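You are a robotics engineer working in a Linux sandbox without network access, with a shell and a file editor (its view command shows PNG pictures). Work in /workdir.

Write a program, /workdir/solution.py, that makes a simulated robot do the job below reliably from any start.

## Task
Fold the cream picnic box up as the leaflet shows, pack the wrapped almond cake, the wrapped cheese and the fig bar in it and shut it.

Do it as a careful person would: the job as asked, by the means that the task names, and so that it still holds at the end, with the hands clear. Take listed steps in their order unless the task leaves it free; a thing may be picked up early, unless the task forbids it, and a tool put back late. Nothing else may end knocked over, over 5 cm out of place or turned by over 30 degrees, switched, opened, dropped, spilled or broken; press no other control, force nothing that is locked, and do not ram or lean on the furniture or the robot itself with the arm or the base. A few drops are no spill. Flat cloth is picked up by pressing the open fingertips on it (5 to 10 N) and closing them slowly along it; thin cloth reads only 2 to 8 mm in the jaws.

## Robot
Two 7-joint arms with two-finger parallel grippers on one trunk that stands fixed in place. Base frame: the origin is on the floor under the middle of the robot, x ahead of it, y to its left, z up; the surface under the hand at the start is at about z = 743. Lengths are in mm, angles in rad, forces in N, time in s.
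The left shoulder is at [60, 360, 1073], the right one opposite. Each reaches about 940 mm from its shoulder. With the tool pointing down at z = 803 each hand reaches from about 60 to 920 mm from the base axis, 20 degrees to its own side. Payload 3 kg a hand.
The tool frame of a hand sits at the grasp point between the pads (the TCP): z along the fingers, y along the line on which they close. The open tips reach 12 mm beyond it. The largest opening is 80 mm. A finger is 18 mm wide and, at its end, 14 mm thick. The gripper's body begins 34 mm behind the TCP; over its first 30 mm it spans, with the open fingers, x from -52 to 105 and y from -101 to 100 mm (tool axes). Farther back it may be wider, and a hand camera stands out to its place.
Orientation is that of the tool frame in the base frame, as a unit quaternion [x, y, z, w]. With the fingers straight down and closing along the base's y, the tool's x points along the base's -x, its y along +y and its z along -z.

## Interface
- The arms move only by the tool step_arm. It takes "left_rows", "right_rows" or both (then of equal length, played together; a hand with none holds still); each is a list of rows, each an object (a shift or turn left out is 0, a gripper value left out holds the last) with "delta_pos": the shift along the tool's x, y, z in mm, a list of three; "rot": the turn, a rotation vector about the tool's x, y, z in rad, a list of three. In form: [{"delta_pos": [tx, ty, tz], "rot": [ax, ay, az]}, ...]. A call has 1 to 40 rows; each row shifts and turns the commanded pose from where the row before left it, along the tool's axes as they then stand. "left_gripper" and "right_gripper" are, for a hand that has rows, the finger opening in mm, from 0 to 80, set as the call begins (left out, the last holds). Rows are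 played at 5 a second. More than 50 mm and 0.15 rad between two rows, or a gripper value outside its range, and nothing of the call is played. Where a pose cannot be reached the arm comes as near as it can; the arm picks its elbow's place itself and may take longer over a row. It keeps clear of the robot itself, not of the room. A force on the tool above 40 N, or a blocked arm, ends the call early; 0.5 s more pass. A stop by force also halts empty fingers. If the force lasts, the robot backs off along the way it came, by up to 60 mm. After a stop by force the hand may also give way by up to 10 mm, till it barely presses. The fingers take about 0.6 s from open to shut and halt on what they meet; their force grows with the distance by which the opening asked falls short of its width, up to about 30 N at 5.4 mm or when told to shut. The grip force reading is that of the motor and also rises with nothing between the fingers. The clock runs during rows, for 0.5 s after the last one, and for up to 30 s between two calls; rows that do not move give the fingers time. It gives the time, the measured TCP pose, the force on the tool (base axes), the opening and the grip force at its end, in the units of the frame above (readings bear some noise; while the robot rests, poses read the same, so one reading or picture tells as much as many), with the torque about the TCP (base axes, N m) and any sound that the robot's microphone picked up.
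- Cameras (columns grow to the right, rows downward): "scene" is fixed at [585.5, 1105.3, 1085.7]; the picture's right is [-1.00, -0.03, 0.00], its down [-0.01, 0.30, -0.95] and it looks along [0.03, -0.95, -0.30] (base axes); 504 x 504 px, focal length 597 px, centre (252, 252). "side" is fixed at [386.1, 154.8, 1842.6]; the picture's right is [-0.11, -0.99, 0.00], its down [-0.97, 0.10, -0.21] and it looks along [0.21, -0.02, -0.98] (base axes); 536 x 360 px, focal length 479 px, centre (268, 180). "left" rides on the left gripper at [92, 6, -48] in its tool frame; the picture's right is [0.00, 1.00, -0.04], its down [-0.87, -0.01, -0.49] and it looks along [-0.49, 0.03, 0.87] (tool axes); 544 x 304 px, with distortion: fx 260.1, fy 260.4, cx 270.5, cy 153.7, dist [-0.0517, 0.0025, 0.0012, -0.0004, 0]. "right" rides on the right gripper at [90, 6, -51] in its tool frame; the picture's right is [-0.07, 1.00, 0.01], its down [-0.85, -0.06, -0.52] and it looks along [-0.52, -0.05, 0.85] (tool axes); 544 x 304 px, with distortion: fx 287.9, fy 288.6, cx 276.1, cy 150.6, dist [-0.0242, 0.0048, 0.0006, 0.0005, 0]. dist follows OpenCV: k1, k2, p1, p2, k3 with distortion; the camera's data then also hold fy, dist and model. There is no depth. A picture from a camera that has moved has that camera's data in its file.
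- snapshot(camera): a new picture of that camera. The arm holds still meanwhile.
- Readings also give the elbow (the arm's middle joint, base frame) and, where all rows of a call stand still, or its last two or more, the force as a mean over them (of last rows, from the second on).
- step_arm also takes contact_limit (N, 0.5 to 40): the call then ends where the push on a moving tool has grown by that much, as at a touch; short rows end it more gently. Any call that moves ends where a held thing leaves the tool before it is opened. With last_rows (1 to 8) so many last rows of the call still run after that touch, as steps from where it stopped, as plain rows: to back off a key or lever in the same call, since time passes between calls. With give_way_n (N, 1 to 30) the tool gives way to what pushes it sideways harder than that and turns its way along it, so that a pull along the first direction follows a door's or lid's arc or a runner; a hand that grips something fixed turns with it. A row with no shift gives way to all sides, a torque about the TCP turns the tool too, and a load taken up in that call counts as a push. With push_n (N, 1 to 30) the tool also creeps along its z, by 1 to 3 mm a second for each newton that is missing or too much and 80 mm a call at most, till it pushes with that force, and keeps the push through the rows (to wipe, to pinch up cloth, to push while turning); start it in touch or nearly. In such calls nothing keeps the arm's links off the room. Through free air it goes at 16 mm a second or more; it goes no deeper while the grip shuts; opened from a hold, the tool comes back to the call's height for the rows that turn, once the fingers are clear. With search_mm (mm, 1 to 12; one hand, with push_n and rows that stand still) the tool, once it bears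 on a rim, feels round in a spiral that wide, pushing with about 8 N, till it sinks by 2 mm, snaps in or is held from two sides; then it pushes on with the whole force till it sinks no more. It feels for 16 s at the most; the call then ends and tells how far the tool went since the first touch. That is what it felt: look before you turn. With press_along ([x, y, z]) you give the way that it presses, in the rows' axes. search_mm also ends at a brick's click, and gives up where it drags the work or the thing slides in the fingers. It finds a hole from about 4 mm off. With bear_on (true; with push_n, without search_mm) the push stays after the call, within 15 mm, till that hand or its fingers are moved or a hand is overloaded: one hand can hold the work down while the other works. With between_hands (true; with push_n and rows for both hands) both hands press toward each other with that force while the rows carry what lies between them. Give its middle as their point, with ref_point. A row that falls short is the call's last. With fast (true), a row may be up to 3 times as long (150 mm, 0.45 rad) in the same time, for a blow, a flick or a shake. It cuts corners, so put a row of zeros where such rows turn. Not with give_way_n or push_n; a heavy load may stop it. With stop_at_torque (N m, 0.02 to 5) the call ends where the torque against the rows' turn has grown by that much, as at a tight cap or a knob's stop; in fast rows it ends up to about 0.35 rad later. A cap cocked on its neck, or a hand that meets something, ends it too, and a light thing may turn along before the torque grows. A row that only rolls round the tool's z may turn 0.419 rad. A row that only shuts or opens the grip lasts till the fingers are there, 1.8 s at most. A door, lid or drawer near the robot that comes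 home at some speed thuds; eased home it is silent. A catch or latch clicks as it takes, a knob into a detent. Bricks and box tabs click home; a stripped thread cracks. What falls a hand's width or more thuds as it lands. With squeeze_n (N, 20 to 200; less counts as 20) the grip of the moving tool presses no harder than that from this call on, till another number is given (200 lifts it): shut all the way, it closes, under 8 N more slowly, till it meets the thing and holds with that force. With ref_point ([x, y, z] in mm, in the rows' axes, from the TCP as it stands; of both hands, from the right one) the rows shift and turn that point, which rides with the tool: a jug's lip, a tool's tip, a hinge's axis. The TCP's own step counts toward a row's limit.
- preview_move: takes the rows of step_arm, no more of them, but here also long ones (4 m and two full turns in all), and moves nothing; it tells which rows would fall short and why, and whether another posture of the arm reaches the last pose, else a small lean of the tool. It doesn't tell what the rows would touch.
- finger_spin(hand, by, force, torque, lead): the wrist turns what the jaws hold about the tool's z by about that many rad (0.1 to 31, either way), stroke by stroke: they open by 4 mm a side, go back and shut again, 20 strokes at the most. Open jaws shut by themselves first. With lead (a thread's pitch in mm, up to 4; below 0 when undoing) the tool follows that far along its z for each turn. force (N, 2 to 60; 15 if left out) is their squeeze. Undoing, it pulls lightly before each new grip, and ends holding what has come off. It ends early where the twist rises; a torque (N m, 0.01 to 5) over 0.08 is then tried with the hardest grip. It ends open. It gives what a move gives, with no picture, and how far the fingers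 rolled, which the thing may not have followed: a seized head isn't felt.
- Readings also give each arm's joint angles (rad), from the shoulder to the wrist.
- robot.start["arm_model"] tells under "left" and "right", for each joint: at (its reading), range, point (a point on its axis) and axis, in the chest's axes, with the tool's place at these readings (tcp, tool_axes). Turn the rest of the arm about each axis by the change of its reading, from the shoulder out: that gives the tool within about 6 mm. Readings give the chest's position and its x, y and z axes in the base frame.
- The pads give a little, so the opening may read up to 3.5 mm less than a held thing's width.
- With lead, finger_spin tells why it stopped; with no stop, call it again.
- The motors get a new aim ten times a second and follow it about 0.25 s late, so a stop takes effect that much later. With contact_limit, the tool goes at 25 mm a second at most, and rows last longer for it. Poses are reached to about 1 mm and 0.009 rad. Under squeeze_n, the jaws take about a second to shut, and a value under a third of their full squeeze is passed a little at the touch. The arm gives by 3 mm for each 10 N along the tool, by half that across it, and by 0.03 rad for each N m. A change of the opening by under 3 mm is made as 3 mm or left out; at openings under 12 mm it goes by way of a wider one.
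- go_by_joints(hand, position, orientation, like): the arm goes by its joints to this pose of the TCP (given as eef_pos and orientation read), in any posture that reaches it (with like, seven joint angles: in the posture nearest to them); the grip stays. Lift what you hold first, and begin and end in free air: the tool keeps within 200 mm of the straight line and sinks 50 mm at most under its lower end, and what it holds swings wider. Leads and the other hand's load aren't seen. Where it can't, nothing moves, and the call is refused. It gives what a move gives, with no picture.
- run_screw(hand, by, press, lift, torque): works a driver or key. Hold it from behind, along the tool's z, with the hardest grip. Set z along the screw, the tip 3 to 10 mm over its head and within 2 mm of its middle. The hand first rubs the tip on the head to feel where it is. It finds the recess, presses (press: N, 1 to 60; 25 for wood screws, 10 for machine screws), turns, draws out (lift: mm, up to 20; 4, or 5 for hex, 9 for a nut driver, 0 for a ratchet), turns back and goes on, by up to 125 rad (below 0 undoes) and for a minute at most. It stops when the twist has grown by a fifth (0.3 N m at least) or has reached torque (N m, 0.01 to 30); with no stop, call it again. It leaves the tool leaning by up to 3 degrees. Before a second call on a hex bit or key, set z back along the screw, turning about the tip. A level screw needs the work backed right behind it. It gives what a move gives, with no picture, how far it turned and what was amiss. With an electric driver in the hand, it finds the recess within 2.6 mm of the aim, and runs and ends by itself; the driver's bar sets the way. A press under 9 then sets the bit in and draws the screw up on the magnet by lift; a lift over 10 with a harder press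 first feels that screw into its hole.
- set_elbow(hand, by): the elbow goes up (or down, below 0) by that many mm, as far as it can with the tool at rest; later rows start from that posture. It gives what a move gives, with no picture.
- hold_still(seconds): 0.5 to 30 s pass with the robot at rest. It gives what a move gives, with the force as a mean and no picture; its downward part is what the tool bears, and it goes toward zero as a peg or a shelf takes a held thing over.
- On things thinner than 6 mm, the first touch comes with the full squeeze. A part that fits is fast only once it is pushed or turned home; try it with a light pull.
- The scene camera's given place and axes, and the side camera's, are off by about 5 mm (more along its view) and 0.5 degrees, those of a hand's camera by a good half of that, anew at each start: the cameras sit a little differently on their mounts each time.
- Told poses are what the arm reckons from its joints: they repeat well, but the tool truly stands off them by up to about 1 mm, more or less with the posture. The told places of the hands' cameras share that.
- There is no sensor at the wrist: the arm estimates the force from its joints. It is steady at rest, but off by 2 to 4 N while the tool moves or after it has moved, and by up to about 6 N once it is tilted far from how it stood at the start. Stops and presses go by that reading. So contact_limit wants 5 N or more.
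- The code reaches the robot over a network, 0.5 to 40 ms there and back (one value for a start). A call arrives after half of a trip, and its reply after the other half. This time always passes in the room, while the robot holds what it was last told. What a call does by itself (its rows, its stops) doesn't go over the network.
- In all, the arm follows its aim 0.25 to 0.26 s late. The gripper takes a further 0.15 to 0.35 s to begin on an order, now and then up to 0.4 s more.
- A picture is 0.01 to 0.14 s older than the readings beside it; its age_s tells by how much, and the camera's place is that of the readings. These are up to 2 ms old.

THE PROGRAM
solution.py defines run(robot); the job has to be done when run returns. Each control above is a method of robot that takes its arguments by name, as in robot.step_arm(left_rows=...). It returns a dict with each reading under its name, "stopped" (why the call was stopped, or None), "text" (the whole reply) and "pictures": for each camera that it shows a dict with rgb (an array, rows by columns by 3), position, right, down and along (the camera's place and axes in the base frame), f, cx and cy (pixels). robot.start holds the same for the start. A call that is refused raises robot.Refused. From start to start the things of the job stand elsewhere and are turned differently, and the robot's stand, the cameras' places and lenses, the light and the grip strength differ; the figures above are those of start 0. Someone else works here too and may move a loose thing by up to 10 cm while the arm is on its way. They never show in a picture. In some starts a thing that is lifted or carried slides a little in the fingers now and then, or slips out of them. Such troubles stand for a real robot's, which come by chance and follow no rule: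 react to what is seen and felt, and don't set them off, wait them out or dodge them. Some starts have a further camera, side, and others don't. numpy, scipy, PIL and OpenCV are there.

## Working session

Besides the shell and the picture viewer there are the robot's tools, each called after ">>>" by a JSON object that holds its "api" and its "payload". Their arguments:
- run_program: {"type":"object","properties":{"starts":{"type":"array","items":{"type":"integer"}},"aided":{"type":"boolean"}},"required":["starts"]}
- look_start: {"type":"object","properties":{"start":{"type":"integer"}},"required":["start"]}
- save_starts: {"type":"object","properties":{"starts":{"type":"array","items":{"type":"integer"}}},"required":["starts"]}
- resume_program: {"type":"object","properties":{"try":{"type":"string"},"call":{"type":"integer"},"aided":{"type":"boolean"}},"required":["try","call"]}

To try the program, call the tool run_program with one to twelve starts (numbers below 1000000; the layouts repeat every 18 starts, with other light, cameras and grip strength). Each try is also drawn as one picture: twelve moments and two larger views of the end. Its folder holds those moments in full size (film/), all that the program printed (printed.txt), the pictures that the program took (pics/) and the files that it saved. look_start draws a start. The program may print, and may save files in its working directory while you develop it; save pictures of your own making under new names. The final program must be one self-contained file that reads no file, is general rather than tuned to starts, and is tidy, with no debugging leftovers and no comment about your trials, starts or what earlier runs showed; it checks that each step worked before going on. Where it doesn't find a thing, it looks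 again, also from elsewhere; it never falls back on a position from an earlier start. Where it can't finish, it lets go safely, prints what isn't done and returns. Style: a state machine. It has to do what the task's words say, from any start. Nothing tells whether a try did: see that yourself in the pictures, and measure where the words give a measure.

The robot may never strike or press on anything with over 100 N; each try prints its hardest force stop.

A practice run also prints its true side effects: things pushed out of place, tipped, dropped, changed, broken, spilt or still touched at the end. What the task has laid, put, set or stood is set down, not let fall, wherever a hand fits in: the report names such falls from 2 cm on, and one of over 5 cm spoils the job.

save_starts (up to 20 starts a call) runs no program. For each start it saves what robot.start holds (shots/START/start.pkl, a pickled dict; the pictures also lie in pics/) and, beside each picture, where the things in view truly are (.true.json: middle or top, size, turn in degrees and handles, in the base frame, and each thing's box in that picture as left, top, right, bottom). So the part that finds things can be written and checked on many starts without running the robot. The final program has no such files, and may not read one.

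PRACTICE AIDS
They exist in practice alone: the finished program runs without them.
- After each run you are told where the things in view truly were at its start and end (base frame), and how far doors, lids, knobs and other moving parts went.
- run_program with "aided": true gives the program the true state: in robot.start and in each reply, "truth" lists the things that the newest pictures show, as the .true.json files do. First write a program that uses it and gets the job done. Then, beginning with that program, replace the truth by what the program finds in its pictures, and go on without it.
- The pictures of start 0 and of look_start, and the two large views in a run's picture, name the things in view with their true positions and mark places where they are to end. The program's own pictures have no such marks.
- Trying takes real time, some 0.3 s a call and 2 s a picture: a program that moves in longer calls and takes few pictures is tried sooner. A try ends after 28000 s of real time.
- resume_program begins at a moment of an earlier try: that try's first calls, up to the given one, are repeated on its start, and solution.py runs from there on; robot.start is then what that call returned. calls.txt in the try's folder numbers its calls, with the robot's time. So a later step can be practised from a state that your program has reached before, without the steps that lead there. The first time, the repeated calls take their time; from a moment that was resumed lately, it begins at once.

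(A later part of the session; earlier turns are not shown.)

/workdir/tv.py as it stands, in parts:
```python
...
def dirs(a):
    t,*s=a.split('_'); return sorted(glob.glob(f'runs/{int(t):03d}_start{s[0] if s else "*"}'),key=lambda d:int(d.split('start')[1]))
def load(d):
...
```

```bash
cd /workdir && cat src/a_head.py src/b_vision.py src/c_food.py
```

```text
"""Fold the cream picnic box, pack the three foods into it and shut it.

Lengths are in mm, angles in degrees, forces in N. The box frame has its origin on the table under the
middle of the floor panel, y toward the lid and z up. The job is the state machine in class Job.
"""
import re
from collections import Counter, namedtuple
from contextlib import suppress

import cv2
import numpy as np
from scipy.ndimage import gaussian_filter1d, map_coordinates
from scipy.optimize import least_squares
from scipy.spatial.transform import Rotation

LEFT, RIGHT, SCENE = "left", "right", "scene"
HANDS = (LEFT, RIGHT)
X, Y, Z = UPRIGHT = np.eye(3)
DOWN = np.diag([-1.0, 1.0, -1.0])
TIP = (0, 0, 12)        # the middle of the fingertips, in tool axes
FINGER_HALF = 8.6       # half a fingertip's width
SHOULDER = {LEFT: np.array([60.0, 360.0]), RIGHT: np.array([60.0, -360.0])}
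NOMINAL_TABLE = 743.0
DIMENSIONS = ("length", "width", "height")


class Setback(Exception):
    """A move was stopped, or a check found that a step has not worked."""


def require(condition, complaint):
    if not condition:
        raise Setback(complaint)


# ---------------------------------------------------------------- geometry

def sind(angle):
    return np.sin(np.radians(angle))


def cosd(angle):
    return np.cos(np.radians(angle))


def rot(axis, angle):
    return cv2.Rodrigues(np.asarray(axis, float) * np.radians(angle))[0]


def rotvec(turn):
    return Rotation.from_matrix(turn).as_rotvec()


def wrap(angle, middle=0.0, period=360.0):
    return (angle - middle + period / 2) % period + middle - period / 2


def sweep(first, last, step):
    """Even steps from first to last, none longer than step."""
    return np.linspace(first, last, int(np.ceil(abs(last - first) / step)) + 1)


class Frame:
    """An origin, a turn about the vertical, and a pitch about the frame's own x."""

    def __init__(self, origin, yaw, pitch=0.0):
        self.origin, self.yaw, self.pitch = np.array(origin, float), float(yaw), float(pitch)
        self.axes = rot(Z, yaw) @ rot(X, pitch)

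    def world(self, points):
        return self.origin + np.asarray(points, float) @ self.axes.T

    def local(self, points):
        return (np.asarray(points, float) - self.origin) @ self.axes

    def pose(self, point, turn=UPRIGHT, tool_point=TIP):
        """The TCP pose that puts tool_point at point, with the downward hand turned by turn."""
        axes = self.axes @ turn @ DOWN
        return self.world(point) - axes @ np.asarray(tool_point, float), axes

    def at(self, point):
        """This frame with its origin moved to one of its points."""
        return Frame(self.world(point), self.yaw, self.pitch)

    def swung(self, pivot, yaw=0, pitch=0):
        """This frame, turned about one of its points."""
        return Frame(self.world(pivot), self.yaw + yaw, self.pitch + pitch).at(np.negative(pivot))

    def toward(self, place, share=1.0):
        """This frame, moved by that share of the way to place = (x, y, yaw)."""
        goal = np.array([place[0], place[1], self.origin[2]])
        return Frame(self.origin + share * (goal - self.origin), self.yaw + share * (place[2] - self.yaw))

    def near(self, place):
        return np.linalg.norm(self.origin[:2] - place[:2]) < 25 and abs(self.yaw - place[2]) < 6


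# ---------------------------------------------------------------- the box

CARD = 3.0                                  # thickness; the creases lie half way up
SIDE_X, SIDE_DEPTH, EAR_Y = 96.5, 51.5, 98.0
WING_X, WING_DEPTH = 91.5, 43.7
FRONT_Y, TOP_Y, INNER_Y = -101.6, -152.5, -159.3
BACK_Y, LID_Y, FLAP_Y = 101.5, 152.4, 345.5
RIM_Y = -98.2                               # the middle of the doubled front wall


def cut_pattern():
    """The flat blank: {panel: (parent, point on its crease, direction away from the crease, outline)}."""
    def strip(half0, y0, half1, y1):
        return [(-half0, y0), (half0, y0), (half1, y1), (-half1, y1)]

    panels = {
        "floor": (None, None, None, strip(SIDE_X, FRONT_Y, SIDE_X, BACK_Y)),
        "front": ("floor", (0, FRONT_Y), -Y, strip(99, FRONT_Y, 99, TOP_Y)),
        "top": ("front", (0, TOP_Y), -Y, strip(95, TOP_Y, 95, INNER_Y)),
        "inner": ("top", (0, INNER_Y), -Y, strip(95, INNER_Y, 91.5, -210)),
        "back": ("floor", (0, BACK_Y), Y, strip(97, BACK_Y, 97, LID_Y)),
        "lid": ("back", (0, LID_Y), Y, strip(WING_X, LID_Y, WING_X, FLAP_Y)),
        "flap": ("lid", (0, FLAP_Y), Y, strip(88, FLAP_Y, 76, 388)),
    }
    wing = [(157, 0), (158, 9), (163, 18), (173, 28), (187, 37), (203, 45), (320, 45), (337, 0)]
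    for side, s in (("near", -1), ("far", 1)):
        x0, x1 = s * SIDE_X, s * (SIDE_X + SIDE_DEPTH)
        panels[side + " side"] = ("floor", (x0, 0), s * X, [(x0, -EAR_Y), (x1, -EAR_Y), (x1, EAR_Y), (x0, EAR_Y)])
        panels[side + " wing"] = ("lid", (s * WING_X, 0), s * X, [(s * (WING_X + r), y) for y, r in wing])
        for end, e, tip in (("front", -1, 160), ("back", 1, 155)):
            ear = [(100, EAR_Y), (146, EAR_Y), (146, tip - 20), (136, tip), (100, tip)]
            panels[f"{side} {end} ear"] = (side + " side", (0, e * EAR_Y), e * Y, [(s * x, e * y) for x, y in ear])
    return panels


PANELS = cut_pattern()


def folded(panel, points, folds):
    """Where points of a panel of the flat blank lie in the box frame, for these crease angles."""
    points = np.asarray(points, float)
    while PANELS[panel][0]:
        parent, crease, outward, _ = PANELS[panel]
        if folds.get(panel):
            pivot = np.array([*crease, CARD / 2])
            points = pivot + (points - pivot) @ rot((outward[1], -outward[0], 0), folds[panel]).T
        panel = parent
    return points


def carried_by(panel):
    """A panel and all those that hang on it."""
    return [panel] + [name for child, (parent, *_) in PANELS.items() if parent == panel for name in carried_by(child)]


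def stretched(_, points, sizes):
    """Points of a food of the usual size, moved for one that is so many percent longer, wider and higher."""
    return np.asarray(points, float) * [1 + sizes.get(name, 0) / 100 for name in DIMENSIONS]


def along_outline(outline, spacing):
    """Points along a polygon, and the direction of the edge at each."""
    points, directions = [], []
    corners = np.asarray(outline, float)
    for a, b in zip(corners, np.roll(corners, -1, 0)):
        length = np.linalg.norm(b - a)
        count = max(1, int(length / spacing))
        points += [a + (b - a) * (i + 0.5) / count for i in range(count)]
        directions += [(b - a) / length] * count
    return np.array(points), np.array(directions)


def at_height(points, z):
    points = np.asarray(points, float)
    return np.column_stack([points, np.broadcast_to(z, len(points))])


# ---------------------------------------------------------------- vision

# A thing made of flat slabs. place moves a slab's points for given values (crease angles, or sizes), which may be off
# by doubt. Against its background the thing has more of the colour strong and less of the colour weak.
Model = namedtuple("Model", "outlines thickness place doubt strong weak")
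RED, GREEN, BLUE = np.eye(3, dtype=np.float32)
BOX = Model({name: panel[3] for name, panel in PANELS.items()}, CARD, folded, 15, RED, BLUE)


def lookup(image, pixels):
    """The image's values at these pixels; NaN outside the picture."""
    pixels = np.nan_to_num(pixels, nan=-9.0)
    return map_coordinates(image, [pixels[..., 1], pixels[..., 0]], order=1, cval=np.nan)


def unit_normals(steps):
    normals = np.stack([steps[..., 1], -steps[..., 0]], -1)
    return normals / (np.linalg.norm(normals, axis=-1, keepdims=True) + 1e-9)


class View:
    """A picture with its camera. mounts holds each camera's shift and turn against its told place."""

    def __init__(self, camera, picture, mounts):
        self.camera, self.mounts = camera, mounts
        self.rgb = np.asarray(picture["rgb"], np.float32)
        self.position = np.array(picture["position"], float)
        self.axes = np.array([picture["right"], picture["down"], picture["along"]], float).T
        self.focal = np.array([picture["f"], picture.get("fy") or picture["f"]], float)
        self.centre = np.array([picture["cx"], picture["cy"]], float) - 0.5
        self.distortion = picture["dist"] if picture.get("dist") is not None else np.zeros(5)
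        smooth = cv2.GaussianBlur(self.rgb, (0, 0), 1.0) + 10
        self.warmth = np.log(smooth[..., 0] / smooth[..., 2])      # the card is warmer than the table
        self.slopes = np.gradient(np.log(smooth.sum(2)))[::-1]

    def placement(self):
        mount = self.mounts[self.camera]
        return self.position + self.axes @ mount[:3], self.axes @ rot(mount[3:], 1)

    def project(self, points):
        position, axes = self.placement()
        seen = (points - position) @ axes
        depth = np.where(seen[..., 2] > 5, seen[..., 2], np.nan)
        x, y = seen[..., 0] / depth, seen[..., 1] / depth
        k1, k2, p1, p2, k3 = self.distortion
        r2 = np.minimum(x * x + y * y, 2.5)
        gain = 1 + r2 * (k1 + r2 * (k2 + r2 * k3))
        bent = [x * gain + 2 * p1 * x * y + p2 * (r2 + 2 * x * x), y * gain + p1 * (r2 + 2 * y * y) + 2 * p2 * x * y]
        return self.centre + self.focal * np.stack(bent, -1)

    def cover(self, model, frame, values):
        """The part of the picture that a model covers."""
        mask = np.zeros(self.rgb.shape[:2], np.uint8)
        for slab, outline in model.outlines.items():
            corners = np.vstack([at_height(outline, 0), at_height(outline, model.thickness)])
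            pixels = self.project(frame.world(model.place(slab, corners, values)))
            pixels = pixels[np.isfinite(pixels).all(1)]
            if len(pixels) > 2:
                hull = cv2.convexHull(np.round(np.clip(pixels, -3000, 3000) * 8).astype(np.int32))
                cv2.fillConvexPoly(mask, hull, 1, shift=3)
        return mask.astype(np.float32)


class Silhouette:
    """The points on a model's edges that a view shows against the background, but for those of the ignored slabs."""

    def __init__(self, view, model, frame, values, ignored=(), spacing=7):
        def pixels(slab, points, z):
            return view.project(frame.world(model.place(slab, at_height(points, z), values)))

        mask = view.cover(model, frame, values)
        self.view, self.model, self.points, self.directions = view, model, {}, {}
        for name, outline in model.outlines.items():
            points, directions = along_outline(outline, spacing)
            lower, upper = pixels(name, points, 0), pixels(name, points, model.thickness)
            normals = unit_normals(pixels(name, points + directions, 0) - lower)
            kept, ways = [], []
            for sign in (1, -1):
                on_top = np.sum((upper - lower) * normals, 1) * sign > 0
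                edge = np.where(on_top[:, None], upper, lower)
                inside, near, far = (lookup(mask, edge + sign * d * normals) for d in (-3, 2, 6))
                free = (inside > 0.9) & (near < 0.1) & (far < 0.1) & (name not in ignored)
                kept.append(at_height(points, model.thickness * on_top)[free])
                ways.append(at_height(sign * directions, 0)[free])
            self.points[name], self.directions[name] = np.vstack(kept), np.vstack(ways)
        self.normals = unit_normals(self.pixels(frame, values, 1) - self.pixels(frame, values))
        self.found = None

    def local(self, values, ahead=0):
        return np.vstack([self.model.place(name, points + ahead * self.directions[name], values)
                          for name, points in self.points.items()])

    def pixels(self, frame, values, ahead=0):
        return self.view.project(frame.world(self.local(values, ahead)))

    def search(self, frame, values, reach):
        """Look for the edge within reach pixels of each point, in a colour mix in which shadows do not show."""
        start = self.pixels(frame, values)
        offsets = np.arange(-reach - 3, reach + 3.1, 0.5)
        lines = start[:, None] + offsets[:, None] * self.normals[:, None]
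        beside = unit_normals(self.normals)[:, None]
        strong, weak = (sum(lookup(image, lines + d * beside) for d in (-1.2, 0, 1.2)) + 15
                        for image in (self.view.rgb @ self.model.strong, self.view.rgb @ self.model.weak))
        ratio = np.min(gaussian_filter1d(strong, 3, axis=1) / gaussian_filter1d(weak, 3, axis=1), 1, keepdims=True)
        where, steepness = steepest_fall((strong - ratio * weak) / np.max(strong, 1, keepdims=True), offsets)
        self.found = start + np.where((steepness > 0.025) & (abs(where) <= reach), where, np.nan)[:, None] * self.normals

    def misses(self, frame, values):
        return np.sum((self.found - self.pixels(frame, values)) * self.normals, 1)


def steepest_fall(profiles, offsets):
    """For each profile: the offset at which it falls most steeply, and that slope."""
    step = offsets[1] - offsets[0]
    slope = np.nan_to_num(-gaussian_filter1d(profiles, 2, axis=1, order=1, mode="nearest") / step)
    peak = np.argmax(slope[:, 1:-1], 1) + 1
    before, top, after = (slope[np.arange(len(slope)), peak + i] for i in (-1, 0, 1))
    return offsets[peak] + step * np.clip((after - before) / (2 * (2 * top - before - after) + 1e-9), -1, 1), top


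def scan_for_box(view, frame, folds, shift, turn):
    """The frame, within that shift and turn of the given one, in which the box's outline fits a view best."""
    outline = Silhouette(view, BOX, frame, folds, spacing=14)
    points, ahead = outline.local(folds), outline.local(folds, 1)
    steps = sweep(-shift, shift, 12)
    origins = frame.origin + np.array([(x, y, 0) for x in steps for y in steps])
    best = (-np.inf, frame)
    for yaw in frame.yaw + sweep(-turn, turn, 4):
        turned = Frame(frame.origin, yaw)
        normals = unit_normals(view.project(turned.world(ahead)) - view.project(turned.world(points)))
        pixels = view.project(origins[:, None] + points @ turned.axes.T)
        contrast = lookup(view.warmth, pixels - 4 * normals) - lookup(view.warmth, pixels + 4 * normals)
        scores = np.clip(np.nan_to_num(contrast), -0.2, 0.2).sum(1)
        if scores.max() > best[0]:
            best = (scores.max(), Frame(origins[scores.argmax()], yaw))
    return best[1]


class Sighting:
    """A model's frame and its loose values, fitted to its outline in some views.

    The frame's height may be off by height_doubt. With calibrate, the cameras' mounts are fitted as well."""

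    def __init__(self, views, model, frame, values, loose=(), ignored=(), height_doubt=0.01, calibrate=False,
                 reaches=(12, 6, 3)):
        self.frame, self.values = frame, dict(values)
        mounts = views[0].mounts
        cameras = sorted({view.camera for view in views}) if calibrate else []
        doubts = [300, 300, height_doubt, 90] + [model.doubt] * len(loose)
        for camera in cameras:
            doubts += [5, 5, 8, 0.5, 0.5, 0.5] if camera == SCENE else [3, 3, 4, 0.3, 0.3, 0.3]
        doubts = np.array(doubts, float)
        state = np.concatenate([np.zeros(4 + len(loose))] + [mounts[camera] for camera in cameras])

        def residuals(guess):
            self.frame = Frame(frame.origin + guess[:3], frame.yaw + guess[3], frame.pitch)
            self.values.update({name: values.get(name, 0) + change for name, change in zip(loose, guess[4:])})
            mounts.update(zip(cameras, guess[4 + len(loose):].reshape(-1, 6)))
            misses = np.nan_to_num(np.concatenate([o.misses(self.frame, self.values) for o in self.outlines]))
            return np.concatenate([0.7 * misses / (1 + (misses / slack) ** 2) ** 0.4, guess / doubts])

        for reach in reaches:
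            slack = reach / 3
            self.outlines = [Silhouette(view, model, self.frame, self.values, ignored) for view in views]
            for outline in self.outlines:
                outline.search(self.frame, self.values, reach)
            state = least_squares(residuals, state, method="lm", x_scale=np.minimum(doubts, 3), ftol=1e-4).x
            residuals(state)

    def agreement(self):
        """The share of the outline that lies where the fit puts it."""
        hits = np.concatenate([abs(o.misses(self.frame, self.values)) < 1.6 for o in self.outlines])
        return hits.sum() / max(len(hits), 8)


def likeliest(views, frame, folds, panel, guesses):
    """The guess at some crease angles with which a panel's edges lie best on lines in the pictures, and the box
    covers most that is card."""
    _, crease, outward, _ = PANELS[panel]
    edges = {}
    for name in carried_by(panel):
        points, directions = along_outline(PANELS[name][3], 4)
        moving = (points - crease) @ outward[:2] > 6
        edges[name] = np.array([at_height(p[moving], CARD / 2) for p in (points, points + directions)])
    likenesses = []
    for view in views:
        mask = view.cover(BOX, frame, folds)
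        require(0 < mask.mean() < 1, "the box is out of sight")
        card, table = (np.median(view.warmth[part]) for part in (mask > 0, cv2.dilate(mask, np.ones((41, 41))) > mask))
        likenesses.append(np.clip((view.warmth - table) / max(card - table, 0.05), 0.2, 0.8) - 0.5)

    def score(guess):
        trial, total = {**folds, **guess}, 0
        here, ahead = frame.world(np.hstack([folded(name, points, trial) for name, points in edges.items()]))
        for view, likeness in zip(views, likenesses):
            pixels = view.project(here)
            normals = unit_normals(view.project(ahead) - pixels)
            across = pixels + np.multiply.outer(sweep(-3, 3, 1), normals)
            slope = sum(lookup(view.slopes[i], across) * normals[:, i] for i in (0, 1))
            total += np.minimum(abs(np.nan_to_num(slope)), 0.1).sum()
            total += 0.013 * np.sum(view.cover(BOX, frame, trial) * likeness)
        return total

    return max(guesses, key=score)

# ---------------------------------------------------------------- the foods

FIG_BAR, CAKE, CHEESE = "fig bar", "almond cake", "cheese"
USUAL_SIZE = {FIG_BAR: (101, 32.5, 17), CAKE: (86, 50.5, 20.5), CHEESE: (68, 42, 18)}
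BOARD = 10                                  # the serving board's thickness
GRIP_HEIGHT = 7                             # of the fingertips over a food's underside


def card_cast(views, frame):
    """The colour cast of the camera that took these views of the flat blank."""
    pixels = np.vstack([view.rgb[view.cover(BOX, frame, {}) > 0] for view in views])
    colour = np.median(pixels, 0) / (1, 0.92, 0.78)
    return colour / colour.mean()


def wrapper_likeness(name, view, casts):
    """From 0 to 1: how much each pixel's colour is that of the food's purple, orange or yellow wrapper."""
    red, green, blue = np.moveaxis(cv2.blur(view.rgb, (3, 3)) / casts[view.camera] + 6, -1, 0)
    if name == FIG_BAR:
        return np.interp(np.log(np.minimum(red, blue) / green), (0.04, 0.16), (0, 1))
    hue = (green - blue) / np.maximum(red - blue, 1)
    band = (0.15, 0.3, 0.57, 0.66) if name == CAKE else (0.58, 0.68, 1.1, 1.3)
    return np.interp(np.log(red / blue), (0.45, 0.8), (0, 1)) * np.interp(hue, band, (0, 1, 1, 0))


def spot_food(name, views, casts, table):
    """The frame of the patch that looks most like the food when seen from above, and a score up to 1."""
    cell, (length, width, height) = 4, USUAL_SIZE[name]
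    ground = np.stack(np.broadcast_arrays(*np.ogrid[200:1000:cell, -620:620:cell], table + BOARD + height / 2), -1)
    layers = np.array([lookup(wrapper_likeness(name, view, casts), view.project(ground)) for view in views])
    likeness = np.nansum(layers, 0) / np.maximum(np.isfinite(layers).sum(0), 1)
    offsets = np.stack(np.broadcast_arrays(*np.ogrid[-84:85:cell, -84:85:cell], 0), -1)
    best = (-1, None)
    for yaw in range(0, 180, 10):
        beyond = np.max(abs(offsets @ rot(Z, yaw))[..., :2] - (length / 2, width / 2), -1)
        patch, ring = beyond < 0, (beyond > 10) & (beyond < 24)
        scores = cv2.filter2D(likeness, -1, patch / patch.sum() - 2 * ring / ring.sum())
        if scores.max() > best[0]:
            best = (scores.max(), Frame(ground.reshape(-1, 3)[scores.argmax()] - Z * height / 2, yaw))
    return best[::-1]


class Food:
    """A wrapped food: its frame (on its underside) and size as some views show them, and where to grip it."""
    COLOURS = {FIG_BAR: ((RED + BLUE) / 2, GREEN), CAKE: (RED, GREEN), CHEESE: (GREEN, BLUE)}

    def __init__(self, name, views, casts, table):
        length, width, height = USUAL_SIZE[name]
        outline = np.array([(-1, -1), (1, -1), (1, 1), (-1, 1)]) * (length / 2, width / 2)
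        self.model = Model({name: outline}, height, stretched, 5, *self.COLOURS[name])
        self.name, self.casts, self.views, self.offset = name, casts, [], 0
        frame, score = spot_food(name, views, casts, table)
        self.frame = Frame(frame.origin, wrap(frame.yaw, 35, 180))
        self.found = score > 0.2 and self.refit(*views) > 0.4

    def refit(self, *views):
        """Take further views into account; gives their agreement."""
        self.views += views
        sighting = Sighting(self.views, self.model, self.frame, {}, DIMENSIONS, height_doubt=8, reaches=(16, 10, 6, 4))
        self.frame, self.stretch = sighting.frame, sighting.values
        self.length, self.width, _ = stretched(self.name, USUAL_SIZE[self.name], self.stretch)
        return sighting.agreement()

    def likeness(self, view, frame):
        """Up to 1: how much more of the wrapper's colour a view has inside the outline in this frame than round it."""
        inside = view.cover(self.model, frame, self.stretch)
        ring = cv2.dilate(inside, np.ones((41, 41))) - cv2.dilate(inside, np.ones((9, 9)))
        weights = inside / (inside.sum() + 1) - ring / (ring.sum() + 1)
        return np.sum(wrapper_likeness(self.name, view, self.casts) * weights)

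    def half_size(self):
        """Half the length and width, on the large side: an edge that a neighbour hides makes a food look small."""
        return np.maximum((self.length + 2, self.width + 2), USUAL_SIZE[self.name][:2]) / 2

    def distance(self, points):
        return np.max(abs(self.frame.local(points)[:, :2]) - self.half_size(), 1).min()

    def choose_grip(self, neighbours):
        """Shift the grip along the food if its neighbours are in the way; gives the room left round the fingertips."""
        def room(offset):
            across = [side * (self.half_size()[1] + y) for y in (5, 20) for side in (1, -1)]
            tips = [(offset + x, y, 0) for x in (-9, 0, 9) for y in across]
            return min([5] + [other.distance(self.frame.world(tips)) for other in neighbours])

        self.offset = max((0, 5, -5, 10, -10), key=room)
        return room(self.offset)

    def grip(self, height, frame=None):
        """The pose with the fingers across the food, the tips that high over its underside."""
        return (frame or self.frame).pose((self.offset, 0, height))

    def held(self, pose):
        """The food's frame in a hand at this pose."""
        position, axes = pose
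        origin = position + axes @ (self.offset, 0, TIP[2] + GRIP_HEIGHT)
        return Frame(origin, np.degrees(np.arctan2(axes[1, 0], axes[0, 0])))
```

```bash
cd /workdir && cat src/d_arms.py src/z_dev.py; cat fv.py
```

```text
# ---------------------------------------------------------------- the arms

class Arms:
    """The two hands, moved along lists of TCP poses (position, axes)."""
    MIDDLE_YAW = {LEFT: -65, RIGHT: 105}        # each wrist turns half a circle either way from here

    def __init__(self, robot):
        self.robot, self.reading, self.clicks = robot, dict(robot.start), 0
        self.home = {hand: self.pose(hand) for hand in HANDS}
        self.aim = dict(self.home)
        self.pinching = set()

    def call(self, control, **arguments):
        try:
            reply = getattr(self.robot, control)(**arguments)
        except self.robot.Refused as refusal:
            self.aim = {hand: self.pose(hand) for hand in HANDS}
            raise Setback(f"the robot refused: {refusal}")
        self.reading.update(reply)
        self.clicks += sum(line.count("click") for line in re.findall("heard:.*", reply["text"]))
        return reply

    def pose(self, hand):
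        axes = Rotation.from_quat(self.reading[hand + "_orientation"]).as_matrix()
        return np.array(self.reading[hand + "_eef_pos"], float), axes

    def point(self, hand, tool_point=TIP):
        position, axes = self.pose(hand)
        return position + axes @ tool_point

    def gap(self, hand):
        return self.reading[hand + "_finger_gap"]

    def grip_force(self, hand):
        return self.reading[hand + "_gripper_force"]

    def lag(self, hand):
        """How far the hand has stayed above its aim."""
        return self.pose(hand)[0][2] - self.aim[hand][0][2]

    def shifted(self, hand, shift):
        position, axes = self.aim[hand]
        return position + shift, axes

    def coordinates(self, hand, pose):
        """A pose as position, lean and yaw: blended in these, the wrist never winds past its stops."""
        turn = pose[1] @ DOWN
        quaternion = Rotation.from_matrix(turn).as_quat()
        yaw = wrap(2 * np.degrees(np.arctan2(*quaternion[2:])), self.MIDDLE_YAW[hand])
        return np.array([*pose[0], *np.degrees(rotvec(turn @ rot(Z, -yaw))[:2]), yaw])

    def plan(self, paths, step, turn):
        """The hands' poses row by row, at most step and turn apart."""
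        rows, here = [], np.array([self.coordinates(hand, self.aim[hand]) for hand in paths])
        for index in range(max(map(len, paths.values()))):
            there = np.array([self.coordinates(hand, path[min(index, len(path) - 1)]) for hand, path in paths.items()])
            change = there - here
            length = max(*np.linalg.norm(change[:, :3], axis=1) / step,
                         *(np.linalg.norm(change[:, 3:5], axis=1) + abs(change[:, 5])) / turn)
            for row in np.linspace(here, there, int(length) + 2)[1:]:
                rows.append({hand: (c[:3], rot((*c[3:5], 0), 1) @ rot(Z, c[5]) @ DOWN) for hand, c in zip(paths, row)})
            here = there
        return rows

    def move(self, paths, step=40, turn=8, gap=None, free=False):
        """Play {hand: poses}. A stop is a setback, and so is a pose out of reach or card that slips from a pinch.

        A free move ends clear of everything: it may fall short, and the aim, which drifts, is reckoned anew there."""
        rows, bridge, jaws = self.plan(paths, step, turn), [], {}
        if gap is not None:
            jaws = {hand + "_gripper": float(np.clip(gap, 0, 80)) for hand in paths}
            self.pinching -= set(paths)
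        while rows:
            batch = {hand + "_rows": [self.row_to(hand, row[hand]) for row in rows[:40]] for hand in paths}
            reply = self.call("step_arm", **batch, **jaws)
            stopped = reply.get("stopped")
            short = re.search(r"out of reach.*?row (\d+).*?short by ([\d.]+) mm and ([\d.]+) rad", reply["text"])
            played = 40
            if stopped or short:
                self.aim.update({hand: self.pose(hand) for hand in (HANDS if stopped else paths)})
            if stopped:
                require("held thing left" in stopped, stopped)
                played = int(re.search(r"row (\d+)|$", stopped)[1] or 40)
            elif short:
                require(free or (float(short[2]) <= 8 and float(short[3]) <= 0.06), short[0])
                played = int(short[1])
            require(all(map(self.holds_card, self.pinching)), "the card has slipped out of the fingers")
            rows = rows[max(played, len(bridge), 1):]
            if rows:
                bridge = self.plan({hand: [rows[0][hand]] for hand in paths}, step, turn)
                rows = bridge + rows[1:]
        if free:
            self.aim.update({hand: (self.pose(hand)[0], self.aim[hand][1]) for hand in paths})

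    def row_to(self, hand, pose):
        position, axes = self.aim[hand]
        self.aim[hand] = pose
        return {"delta_pos": ((pose[0] - position) @ axes).tolist(), "rot": rotvec(axes.T @ pose[1]).tolist()}

    def go(self, hand, *poses, **options):
        self.move({hand: poses}, **options)

    def grip(self, hand, gap):
        self.go(hand, self.aim[hand], gap=gap)

    def holds_card(self, hand):
        return 1 < self.gap(hand) < 14

    def pinch(self, hand):
        self.grip(hand, 0)
        require(self.holds_card(hand), f"the {hand} hand has missed the card")
        self.pinching.add(hand)

    def unwind(self, hand):
        """Bring an arm whose upper arm has twisted round back to the plain posture, the elbow up."""
        if abs(self.reading[hand + "_joint angles"][2]) < 0.5:
            return
        position, axes = self.aim[hand]
        bearing = np.arctan2(*(position[:2] - SHOULDER[hand])[::-1])
        twist = bearing - np.radians(self.coordinates(hand, self.aim[hand])[5])
        mirror = 1 if hand == RIGHT else -1
        with suppress(Setback):
            self.call("go_by_joints", hand=hand, like=[mirror * bearing, 0.5, 0, 1.9, 0, 0.9, mirror * twist],
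                      position=position.tolist(), orientation=Rotation.from_matrix(axes).as_quat().tolist())

    def set_elbow(self, hand, height):
        with suppress(Setback):
            self.call("set_elbow", hand=hand, by=float(height - self.reading[hand + "_elbow"][2]))

    def withdraw(self, hand, back, up=0):
        """Draw the hand back along its fingers, then raise it."""
        away = -back * self.aim[hand][1][:, 2]
        self.go(hand, self.shifted(hand, away), self.shifted(hand, away + up * Z), step=20, free=True)

    def part(self, distance):
        """Move the hands away from each other, level."""
        way = (self.point(LEFT) - self.point(RIGHT)) * (1, 1, 0)
        way *= distance / np.linalg.norm(way)
        self.move({LEFT: [self.shifted(LEFT, way)], RIGHT: [self.shifted(RIGHT, -way)]}, step=8, free=True)

    def touch_down(self, *hands):
        """Lower these hands in small steps until each stays behind its aim, resting on what is under it."""
        free_lag = {hand: self.lag(hand) for hand in hands}
        for _ in range(12):
            self.move({hand: [self.shifted(hand, -1.5 * Z)] for hand in hands})
            hands = [hand for hand in hands if self.lag(hand) - free_lag[hand] < 2]
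            if not hands:
                return
        raise Setback("the table is not where it seemed")

    def wait(self, seconds):
        self.call("hold_still", seconds=seconds)


Stance = namedtuple("Stance", "x z lean up push bear finger swivel roll", defaults=(0,) * 7)
# Two opposite panels, the left hand's first: their crease and depth, the moment that folds them (N mm), how far the
# arms give across them (mm/N), the angle to push them to, and the angle that they must keep after springing back.
Pair = namedtuple("Pair", "panels crease depth moment give top enough")
SIDES = Pair(("far side", "near side"), SIDE_X, SIDE_DEPTH, 270, 0.527, 131, 68)
WINGS = Pair(("far wing", "near wing"), WING_X, WING_DEPTH, 220, 0.38, 153, 82)


class Squeeze:
    """Both open hands, mirrored, with the flanks of their fingers on the outer edges of two opposite panels.

    A stance places the contact at (x, z), up above the fingertips, on the finger at that y (0: on both). The hand
    leans outward, swivels about the vertical and rolls about x. It pushes inward and bears down with the given
    forces by aiming past the contact as far as the arm gives. A dict gives each hand a stance of its own."""
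    SIGN = {LEFT: 1, RIGHT: -1}

    def __init__(self, arms, frame, pair, table_level):
        self.arms, self.frame, self.pair, self.table_level = arms, frame, pair, table_level
        self.give = np.array([[pair.give, 0, 0.12], [0, 0, 0], [0.13, 0, 0.45]])
        self.edge = pair.crease + pair.depth - 0.5
        self.rest = {}

    def pose(self, hand, stance, frame=None):
        s, stance = self.SIGN[hand], stance[hand] if isinstance(stance, dict) else stance
        point = (s * stance.x, stance.finger, stance.z + self.table_level[hand])
        turn = rot(Z, s * stance.swivel) @ rot(Y, s * stance.lean) @ rot(X, stance.roll)
        contact = (s * FINGER_HALF, stance.finger, TIP[2] - stance.up)
        return (frame or self.frame).pose(point - self.give @ (s * stance.push, 0, stance.bear), turn, contact)

    def go(self, *stances, **options):
        self.arms.move({hand: [self.pose(hand, stance) for stance in stances] for hand in HANDS}, **options)

    def carry(self, stance, frames):
        self.arms.move({hand: [self.pose(hand, stance, f) for f in frames] for hand in HANDS}, step=10, turn=2.5)
        self.frame = frames[-1]

    def contact(self, hand, up=0):
        return self.frame.local(self.arms.point(hand, (self.SIGN[hand] * FINGER_HALF, 0, TIP[2] - up)))

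    def check_hold(self, stance):
        """With nothing between them, the hands close in to their aims."""
        span = self.contact(LEFT, stance.up)[0] - self.contact(RIGHT, stance.up)[0]
        require(span > 2 * stance.x - 1.2 * self.pair.give * stance.push, "the card has slipped from between the hands")

    def outside(self, angle, reach):
        """(x, z) on the outer face of a panel folded by angle, that far from its crease."""
        return (self.pair.crease + reach * cosd(angle) + CARD / 2 * sind(angle),
                CARD / 2 + reach * sind(angle) - CARD / 2 * cosd(angle))

    def buckling(self, angle, lean, moment, most):
        """The stance that pushes a panel's edge toward its crease hard enough to bend it."""
        x, z = self.outside(angle, self.pair.depth)
        return Stance(x, z, min(lean, 0), 12, min(most, moment / (z - CARD / 2) + 5 * cosd(angle)), 5 * sind(angle))

    def ease(self, first, last):
        """Let the new creases set, then follow the panels as they spring back; gives the last stance."""
        stances = [Stance(*self.outside(angle, self.pair.depth), 0, 12, 2) for angle in sweep(first, last, 3)]
        self.arms.wait(3)
        self.go(*stances)
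        return stances[-1]

    def pushing(self, angle, share=1.0, clear=(0, 0)):
        """The stances that push creased panels on: by their edges, and past upright with the tips on their faces.

        The edges lie high on the fingers, so a panel that runs ahead waits at upright for the other. From there on the
        tips also press toward the creases, so that the table keeps the box from sliding. A panel that is folded far
        enough is only backed up at its foot. With clear, the hands stand that far outward and upward."""
        _, crease, depth, moment, _, _, enough = self.pair
        stances, alone = {}, max(self.rest.values()) >= enough
        up = min(17 if alone else depth - 21, self.outside(min(self.rest.values()), depth)[1] - 4)
        for hand, rest in self.rest.items():
            fold = max(angle, rest + 10)
            load = share * min(1, (fold - rest) / 25)
            if rest >= enough:
                stance = Stance(crease + CARD / 2, max(5.5, depth - 43), push=share * np.interp(angle, (60, 90), (0, 6)))
            elif fold < 90:
                push = (moment / depth + 2 * cosd(fold)) / sind(fold)
                stance = Stance(*self.outside(fold, depth), 0, up, load * push, load * 2)
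            else:
                across, along = load * moment / (depth - up), load * np.interp(fold, (90, 100), (2, 2 if alone else 6))
                stance = Stance(*self.outside(fold, depth - up), np.clip(0.8 * (fold - 93), 0, 20), 0,
                                across * sind(fold) + along * cosd(fold), along * sind(fold) - across * cosd(fold))
            stances[hand] = stance._replace(x=stance.x + clear[0], z=stance.z + clear[1])
        return stances

    def hover(self, folds):
        """Bring the hands over the table beside the two creased panels."""
        self.rest = {hand: folds[panel] for hand, panel in zip(HANDS, self.pair.panels)}
        stances = [self.pushing(0, clear=(26, height)) for height in (130, 60)]
        for hand in HANDS:
            self.arms.go(hand, *[self.pose(hand, stance) for stance in stances], gap=70, free=True)

    def nip(self, frames):
        """Take the panels lightly between the hands, and carry them along these frames."""
        self.go(self.pushing(0, clear=(26, -4)), step=10, free=True)
        self.go(self.pushing(0, clear=(6, -4)), self.pushing(0), step=3)
        self.carry(self.pushing(0), frames)

    def overfold(self, end):
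        """Push the panels over, let the creases set, and ease back to end."""
        top = self.pair.top
        self.go(*[self.pushing(a) for a in (*sweep(min(self.rest.values()) + 10, 89, 3), 90, 90, 90, 90)])
        self.go(*[self.pushing(a) for a in sweep(92, top, 3)])
        self.arms.wait(4)
        self.go(*[self.pushing(a, max(0, 1 - (top - a) / 35)) for a in sweep(top, end, 8)])


# ================= dev harness
import pickle, base64, sys, time, traceback
SHORT={'left side':'L','right side':'R','left front ear':'LF','right front ear':'RF','left back ear':'LB','right back ear':'RB','front wall':'F','wall top':'T','inner wall':'I','back wall':'B','lid':'Lid','left lid wing':'LW','right lid wing':'RW','lid flap':'Fl'}
class Quit(BaseException): pass
class Spy:
    def __init__(s,robot):
        s.r=robot; s.start=robot.start; s.Refused=robot.Refused; s.n=0; s.trace=[]; s.job=None; s.pics=[]
    def __getattr__(s,name):
        def f(**k):
            fr=sys._getframe(1); st=[]
            while fr:
                if isinstance(fr.f_locals.get('self'),Job) and fr.f_code.co_name not in ('run','wrapped'): st.append((fr.f_code.co_name,fr.f_lineno))
                fr=fr.f_back
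            if HOOK: k=HOOK(s,name,k,st) or k
            rep=getattr(s.r,name)(**k); s.n+=1
            e=dict(kind='call',n=s.n,name=name,stack=st[::-1],args={a:(len(v) if a.endswith('rows') else v) for a,v in k.items()},last={a:v for a,v in rep.items() if a!='pictures'},aim=dict(s.job.arms.aim))
            if s.job.box is not None: e['box']=(s.job.box.origin,s.job.box.yaw)
            if name=='snapshot':
                p=dict(rep['pictures'][k['camera']]); p['rgb']=cv2.imencode('.png',np.asarray(p['rgb']))[1]; e['pic']=p
            s.trace.append(e); return rep
        return f
HOOK=None
LAST=[]; _init=Sighting.__init__
def _logged(s,*a,**k): _init(s,*a,**k); LAST[:]=LAST[-1:]+[s]
Sighting.__init__=_logged
JOB=[]; _refit=Food.refit; _like=Food.likeness; _choose=Food.choose_grip
def refit(s,*v):
    f0=s.frame; a=_refit(s,*v); JOB[0].note('food',name=s.name,views=[v.n for v in s.views],frame0=(f0.origin,f0.yaw),frame=(s.frame.origin,s.frame.yaw),size=stretched(s.name,USUAL_SIZE[s.name],s.stretch),agree=a,mounts=dict(JOB[0].mounts),casts=s.casts); return a
def like(s,*a): w=_like(s,*a); JOB[0].note('text',text=f"w{100*w:.0f}"); return w
def choose(s,n): r=_choose(s,n); JOB[0].note('text',text=f"room{r:.0f}@{s.offset}"); return r
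Food.refit=refit; Food.likeness=like; Food.choose_grip=choose
class DevJob(Job):
    def note(self,kind,**k): self.spy.trace.append(dict(kind=kind,n=self.spy.n,state=self.state,**k))
    def view(self,camera):
        v=Job.view(self,camera); v.n=self.spy.n; return v
    def probe(self,name,views): self.note('probe',name=name,views=[v.n for v in views],box=(self.box.origin,self.box.yaw),folds=dict(self.folds),mounts=dict(self.mounts))
    def sight(self,views,frame,folds,loose=(),**o):
        pre=dict(views=[v.n for v in views],box0=(frame.origin,frame.yaw),folds0=dict(folds),mounts=dict(self.mounts),loose=self.__dict__.pop('panels',loose),options=o)
        try: Job.sight(self,views,frame,folds,loose,**o)
        finally: self.note('sight',box=(LAST[-1].frame.origin,LAST[-1].frame.yaw),folds=dict(LAST[-1].values),agree=LAST[-1].agreement(),**pre)
    def measure(self,views,*panels):
        self.note('measure',views=[v.n for v in views],box0=(self.box.origin,self.box.yaw),folds0=dict(self.folds),mounts=dict(self.mounts),panels=panels)
        self.panels=panels; return Job.measure(self,views,*panels)
    def box_has_moved(self):
        m=Job.box_has_moved(self); self.note('moved',here=LAST[-2].agreement(),best=LAST[-1].agreement()); return m
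    def check_shut(self):
        r=Job.check_shut(self); self.note('text',text=f"(a{100*LAST[-1].agreement():.0f} Lid{LAST[-1].values['lid']:.1f})"); return r
    def memory(self):
        d={k:v for k,v in self.__dict__.items() if k not in ('arms','spy','blank_views','food','food_views') and not callable(v)}
        def enc(v):
            if isinstance(v,Frame): return ('Frame',v.origin,v.yaw,v.pitch)
            if type(v).__name__=='Food': return ('Food',[enc(x) for x in v])
            if type(v) is dict: return {a:enc(b) for a,b in v.items()}
            return v
        return pickle.dumps(dict(job=enc(d),aim=self.arms.aim,arms={k:getattr(self.arms,k) for k in('clicks','pinching','home')},n=self.spy.n))
    def __getattribute__(self,name):
        v=object.__getattribute__(self,name)
        if name!='state' and name==object.__getattribute__(self,'__dict__').get('state') and sys._getframe(1).f_code.co_name=='run':
            self.note('state',memory=self.memory())
            if name in STOP_AT: raise Quit
        return v
def run(robot):
    spy=Spy(robot)
    if RESUME:
        m=pickle.loads(base64.b64decode(RESUME)); job=DevJob.__new__(DevJob); job.arms=Arms(spy)
        def dec(v):
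            if type(v) is tuple and len(v) and isinstance(v[0],str) and v[0]=='Frame': return Frame(*v[1:])
            if type(v) is tuple and len(v) and isinstance(v[0],str) and v[0]=='Food': return Food(*[dec(x) for x in v[1]])
            if type(v) is dict: return {a:dec(b) for a,b in v.items()}
            return v
        spy.start=dict(spy.start,pictures={h:dict(position=np.zeros(3),along=np.zeros(3)) for h in HANDS}); job=DevJob(spy)
        job.__dict__.update(dec(m['job'])); job.arms.aim=m['aim']; job.arms.__dict__.update(m.get('arms',{})); spy.n=m['n']
        if FORCE_STATE: job.state=FORCE_STATE
    else: job=DevJob(spy)
    job.spy=spy; spy.job=job; JOB[:]=[job]
    import builtins
    globals()['print']=lambda *a,**k:(job.note('print',text=' '.join(map(str,a))),builtins.print(*a,**k))
    try: job.run()
    except Quit: pass
    except Exception as e: job.note('print',text='CRASH '+traceback.format_exc()[-700:] if not isinstance(e,Setback) else 'SETBACK '+str(e))
    finally: pickle.dump(spy.trace,open('trace.pkl','wb'))
from tv import *
for a in sys.argv[2:]:
  for d in dirs(a):
    T=load(d); name=None; seq=[]; k=sys.argv[1]
    for e in T:
        if e['kind']=='food' and len(e['views'])>3: name={'fig bar':'fig','almond cake':'cake'}.get(e['name'],e['name']); seq=[]; w=e['W'][name]['size'][1]; vw=e['size'][1]; tilt=[]
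        if e['kind']!='call' or name!=k: continue
        f=[s[0] for s in e['stack']]; l=e['last']
        if f[-1]=='grip_gently': seq.append([e['args']['right_gripper'],l['right_finger_gap'],l['right_gripper_force']])
        if f[0]=='place_food' or f[-1]=='leave_food': tilt.append(e['W'][k]['tilt'])
        if f[-1] in('set_down','leave_food') and 'right_gripper' in e['args']:
            print(d[5:8],d[14:],f"w{w:.0f} v{vw-w:.1f}:",*[f"{w-a:.1f}>{w-g:.1f}/{F}" for a,g,F in seq[1::2][-4:]],'tilt',max(tilt),f[-1][:3]); name=None
```

```bash
cd /workdir && cat > g4.py <<'EOF'
from tv import *
for d in dirs(sys.argv[1]):
    T=load(d); name=None; print(d)
    for e in T:
        if e['kind']=='food' and len(e['views'])>3: print(); print(e['name'],np.round(e['size'],1),np.round(e['frame'][0],1),round(e['frame'][1],1),round(e['agree'],2))
        if e['kind']!='call': continue
        f=[s[0] for s in e['stack']]; l=e['last']
        if f[-1]=='grip_gently': print(f"{e['args']['right_gripper']:.1f}>{l['right_finger_gap']}/{l['right_gripper_force']}",end=' ')
        if f[-1]=='steady_grip_force': print(f"[{l['right_finger_gap']}/{l['right_gripper_force']}]",end=' ')
        if f[0]=='place_food' and e['name']=='step_arm': print(f"<{l['right_finger_gap']}/{l['right_gripper_force']}>",end=' ')
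EOF
python3 g4.py 65_3023; ls runs/065_start3023; cat runs/065_start3023/printed.txt
```

```text
runs/065_start3023

cheese [65.2 40.2 16.7] [ 701.6 -255.8  754.2] 98.5 0.95
49.2>51.0/0.1 44.7>45.1/0.0 49.0>49.1/0.0 44.5>45.1/0.1 48.8>49.1/0.2 44.3>44.0/0.1 48.6>49.1/0.0 44.1>44.0/0.0 48.4>48.0/0.1 43.9>44.0/0.1 48.2>48.0/0.0 43.7>44.0/0.0 48.0>48.0/0.1 43.5>44.0/0.0 47.8>48.0/0.2 43.3>42.9/0.1 47.6>48.0/0.1 43.1>42.9/0.1 47.4>47.1/0.1 42.9>42.9/0.0 47.2>47.1/0.0 42.7>42.9/0.1 47.0>47.1/0.0 42.5>42.9/0.1 46.8>47.1/0.1 42.3>42.0/0.1 46.6>47.1/0.0 42.1>42.0/0.0 46.4>46.0/0.0 41.9>42.0/0.0 46.2>46.0/0.0 41.7>42.0/0.2 46.0>46.0/0.1 41.5>42.0/0.1 45.8>46.0/0.0 41.3>40.9/0.0 45.6>46.0/0.2 41.1>40.9/0.0 45.4>45.1/0.1 40.9>40.9/0.0 45.2>45.1/0.1 40.7>41.1/0.0 45.0>45.1/0.1 40.5>41.1/0.1 44.8>45.1/0.0 40.3>40.7/2.9 [40.7/2.8] [40.7/3.1] [40.7/2.8] <40.7/2.6> <40.7/3.2> <40.7/3.0> <48.8/0.1> <48.8/0.1> 
almond cake [91.1 53.  19.7] [ 771.7 -286.1  754.8] 87.0 0.97
62.0>63.8/0.0 57.5>57.9/0.0 61.8>61.8/0.1 57.3>56.8/0.1 61.6>61.8/0.1 57.1>56.8/0.0 61.4>61.8/0.0 56.9>56.8/0.1 61.2>60.7/0.1 56.7>56.8/0.0 61.0>60.7/0.1 56.5>56.8/0.0 60.8>60.7/0.1 56.3>56.8/0.1 60.6>60.7/0.1 56.1>55.9/0.5 60.4>60.7/0.1 55.9>55.9/0.0 60.2>59.8/0.1 55.7>55.9/0.0 60.0>59.8/0.1 55.5>55.9/0.0 59.8>59.8/0.0 55.3>54.8/0.1 59.6>59.8/0.0 55.1>54.8/0.1 59.4>59.8/0.0 54.9>54.8/0.1 59.2>58.7/0.0 54.7>54.8/0.1 59.0>58.7/0.0 54.5>54.8/0.1 58.8>58.7/0.0 54.3>54.8/0.0 58.6>58.7/0.1 54.1>53.9/0.2 58.4>58.7/0.0 53.9>53.9/0.1 58.2>57.9/0.1 53.7>53.9/0.0 58.0>57.9/0.1 53.5>53.9/0.1 57.8>57.9/0.0 53.3>53.5/2.1 [53.7/3.5] [53.5/3.6] [53.5/3.2] <53.2/2.0> <53.2/1.9> <53.2/2.2> <52.8/1.1> <61.8/0.1> <61.8/0.0> 
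fig bar [106.2  33.1  15.8] [ 628.9 -271.2  755.1] 82.1 0.97
42.1>44.0/0.0 37.6>37.8/0.0 41.9>41.8/0.0 37.4>37.0/0.0 41.7>41.8/0.1 37.2>37.0/0.1 41.5>41.8/0.1 37.0>37.0/0.1 41.3>40.9/0.1 36.8>37.0/0.1 41.1>40.9/0.0 36.6>37.0/0.1 40.9>40.9/0.1 36.4>37.0/0.0 40.7>40.9/0.0 36.2>35.9/0.0 40.5>40.9/0.1 36.0>35.9/0.1 40.3>39.8/0.1 35.8>35.9/0.1 40.1>39.8/0.1 35.6>35.9/0.1 39.9>39.8/0.0 35.4>35.0/0.1 39.7>39.8/0.1 35.2>35.0/0.0 39.5>40.0/0.0 35.0>35.0/0.0 39.3>38.9/0.0 34.8>35.0/0.0 39.1>38.9/0.1 34.6>35.0/0.0 38.9>38.9/0.0 34.4>35.0/0.1 38.7>38.9/0.0 34.2>34.1/0.1 38.5>39.2/0.1 34.0>34.1/0.5 38.3>38.3/0.1 33.8>34.1/0.0 38.1>38.3/0.0 33.6>33.4/1.9 [33.4/1.0] [33.4/1.4] [33.4/1.1] 37.9>37.4/0.0 33.4>33.9/1.3 [34.1/1.5] [33.0/0.0] [33.0/0.0] 37.7>38.1/0.1 33.2>33.0/0.0 37.5>38.1/0.0 33.0>33.0/0.0 37.3>37.0/0.1 32.8>33.0/0.1 37.1>37.0/0.1 32.6>33.0/0.2 36.9>37.0/0.1 32.4>33.0/0.0 36.7>37.0/0.1 32.2>31.9/0.2 36.5>37.0/0.1 32.0>31.9/0.0 36.3>36.1/0.0 31.8>31.9/0.1 36.1>36.1/0.1 31.6>31.9/0.0 35.9>36.1/0.0 31.4>31.0/0.6 35.7>36.1/0.1 31.2>31.0/0.3 35.5>35.0/0.1 31.0>31.0/0.0 35.3>35.0/0.0 30.8>31.0/0.0 35.1>35.0/0.0 30.6>31.0/0.0 34.9>35.0/0.1 30.4>30.6/1.6 [30.6/2.0] [30.4/1.5] [30.6/1.7] <30.4/1.3> <30.4/1.6> <30.4/1.8> <42.5/0.0> <42.5/0.1> calls.txt
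film
film.png
pics
printed.txt
solution.py
trace.pkl
```

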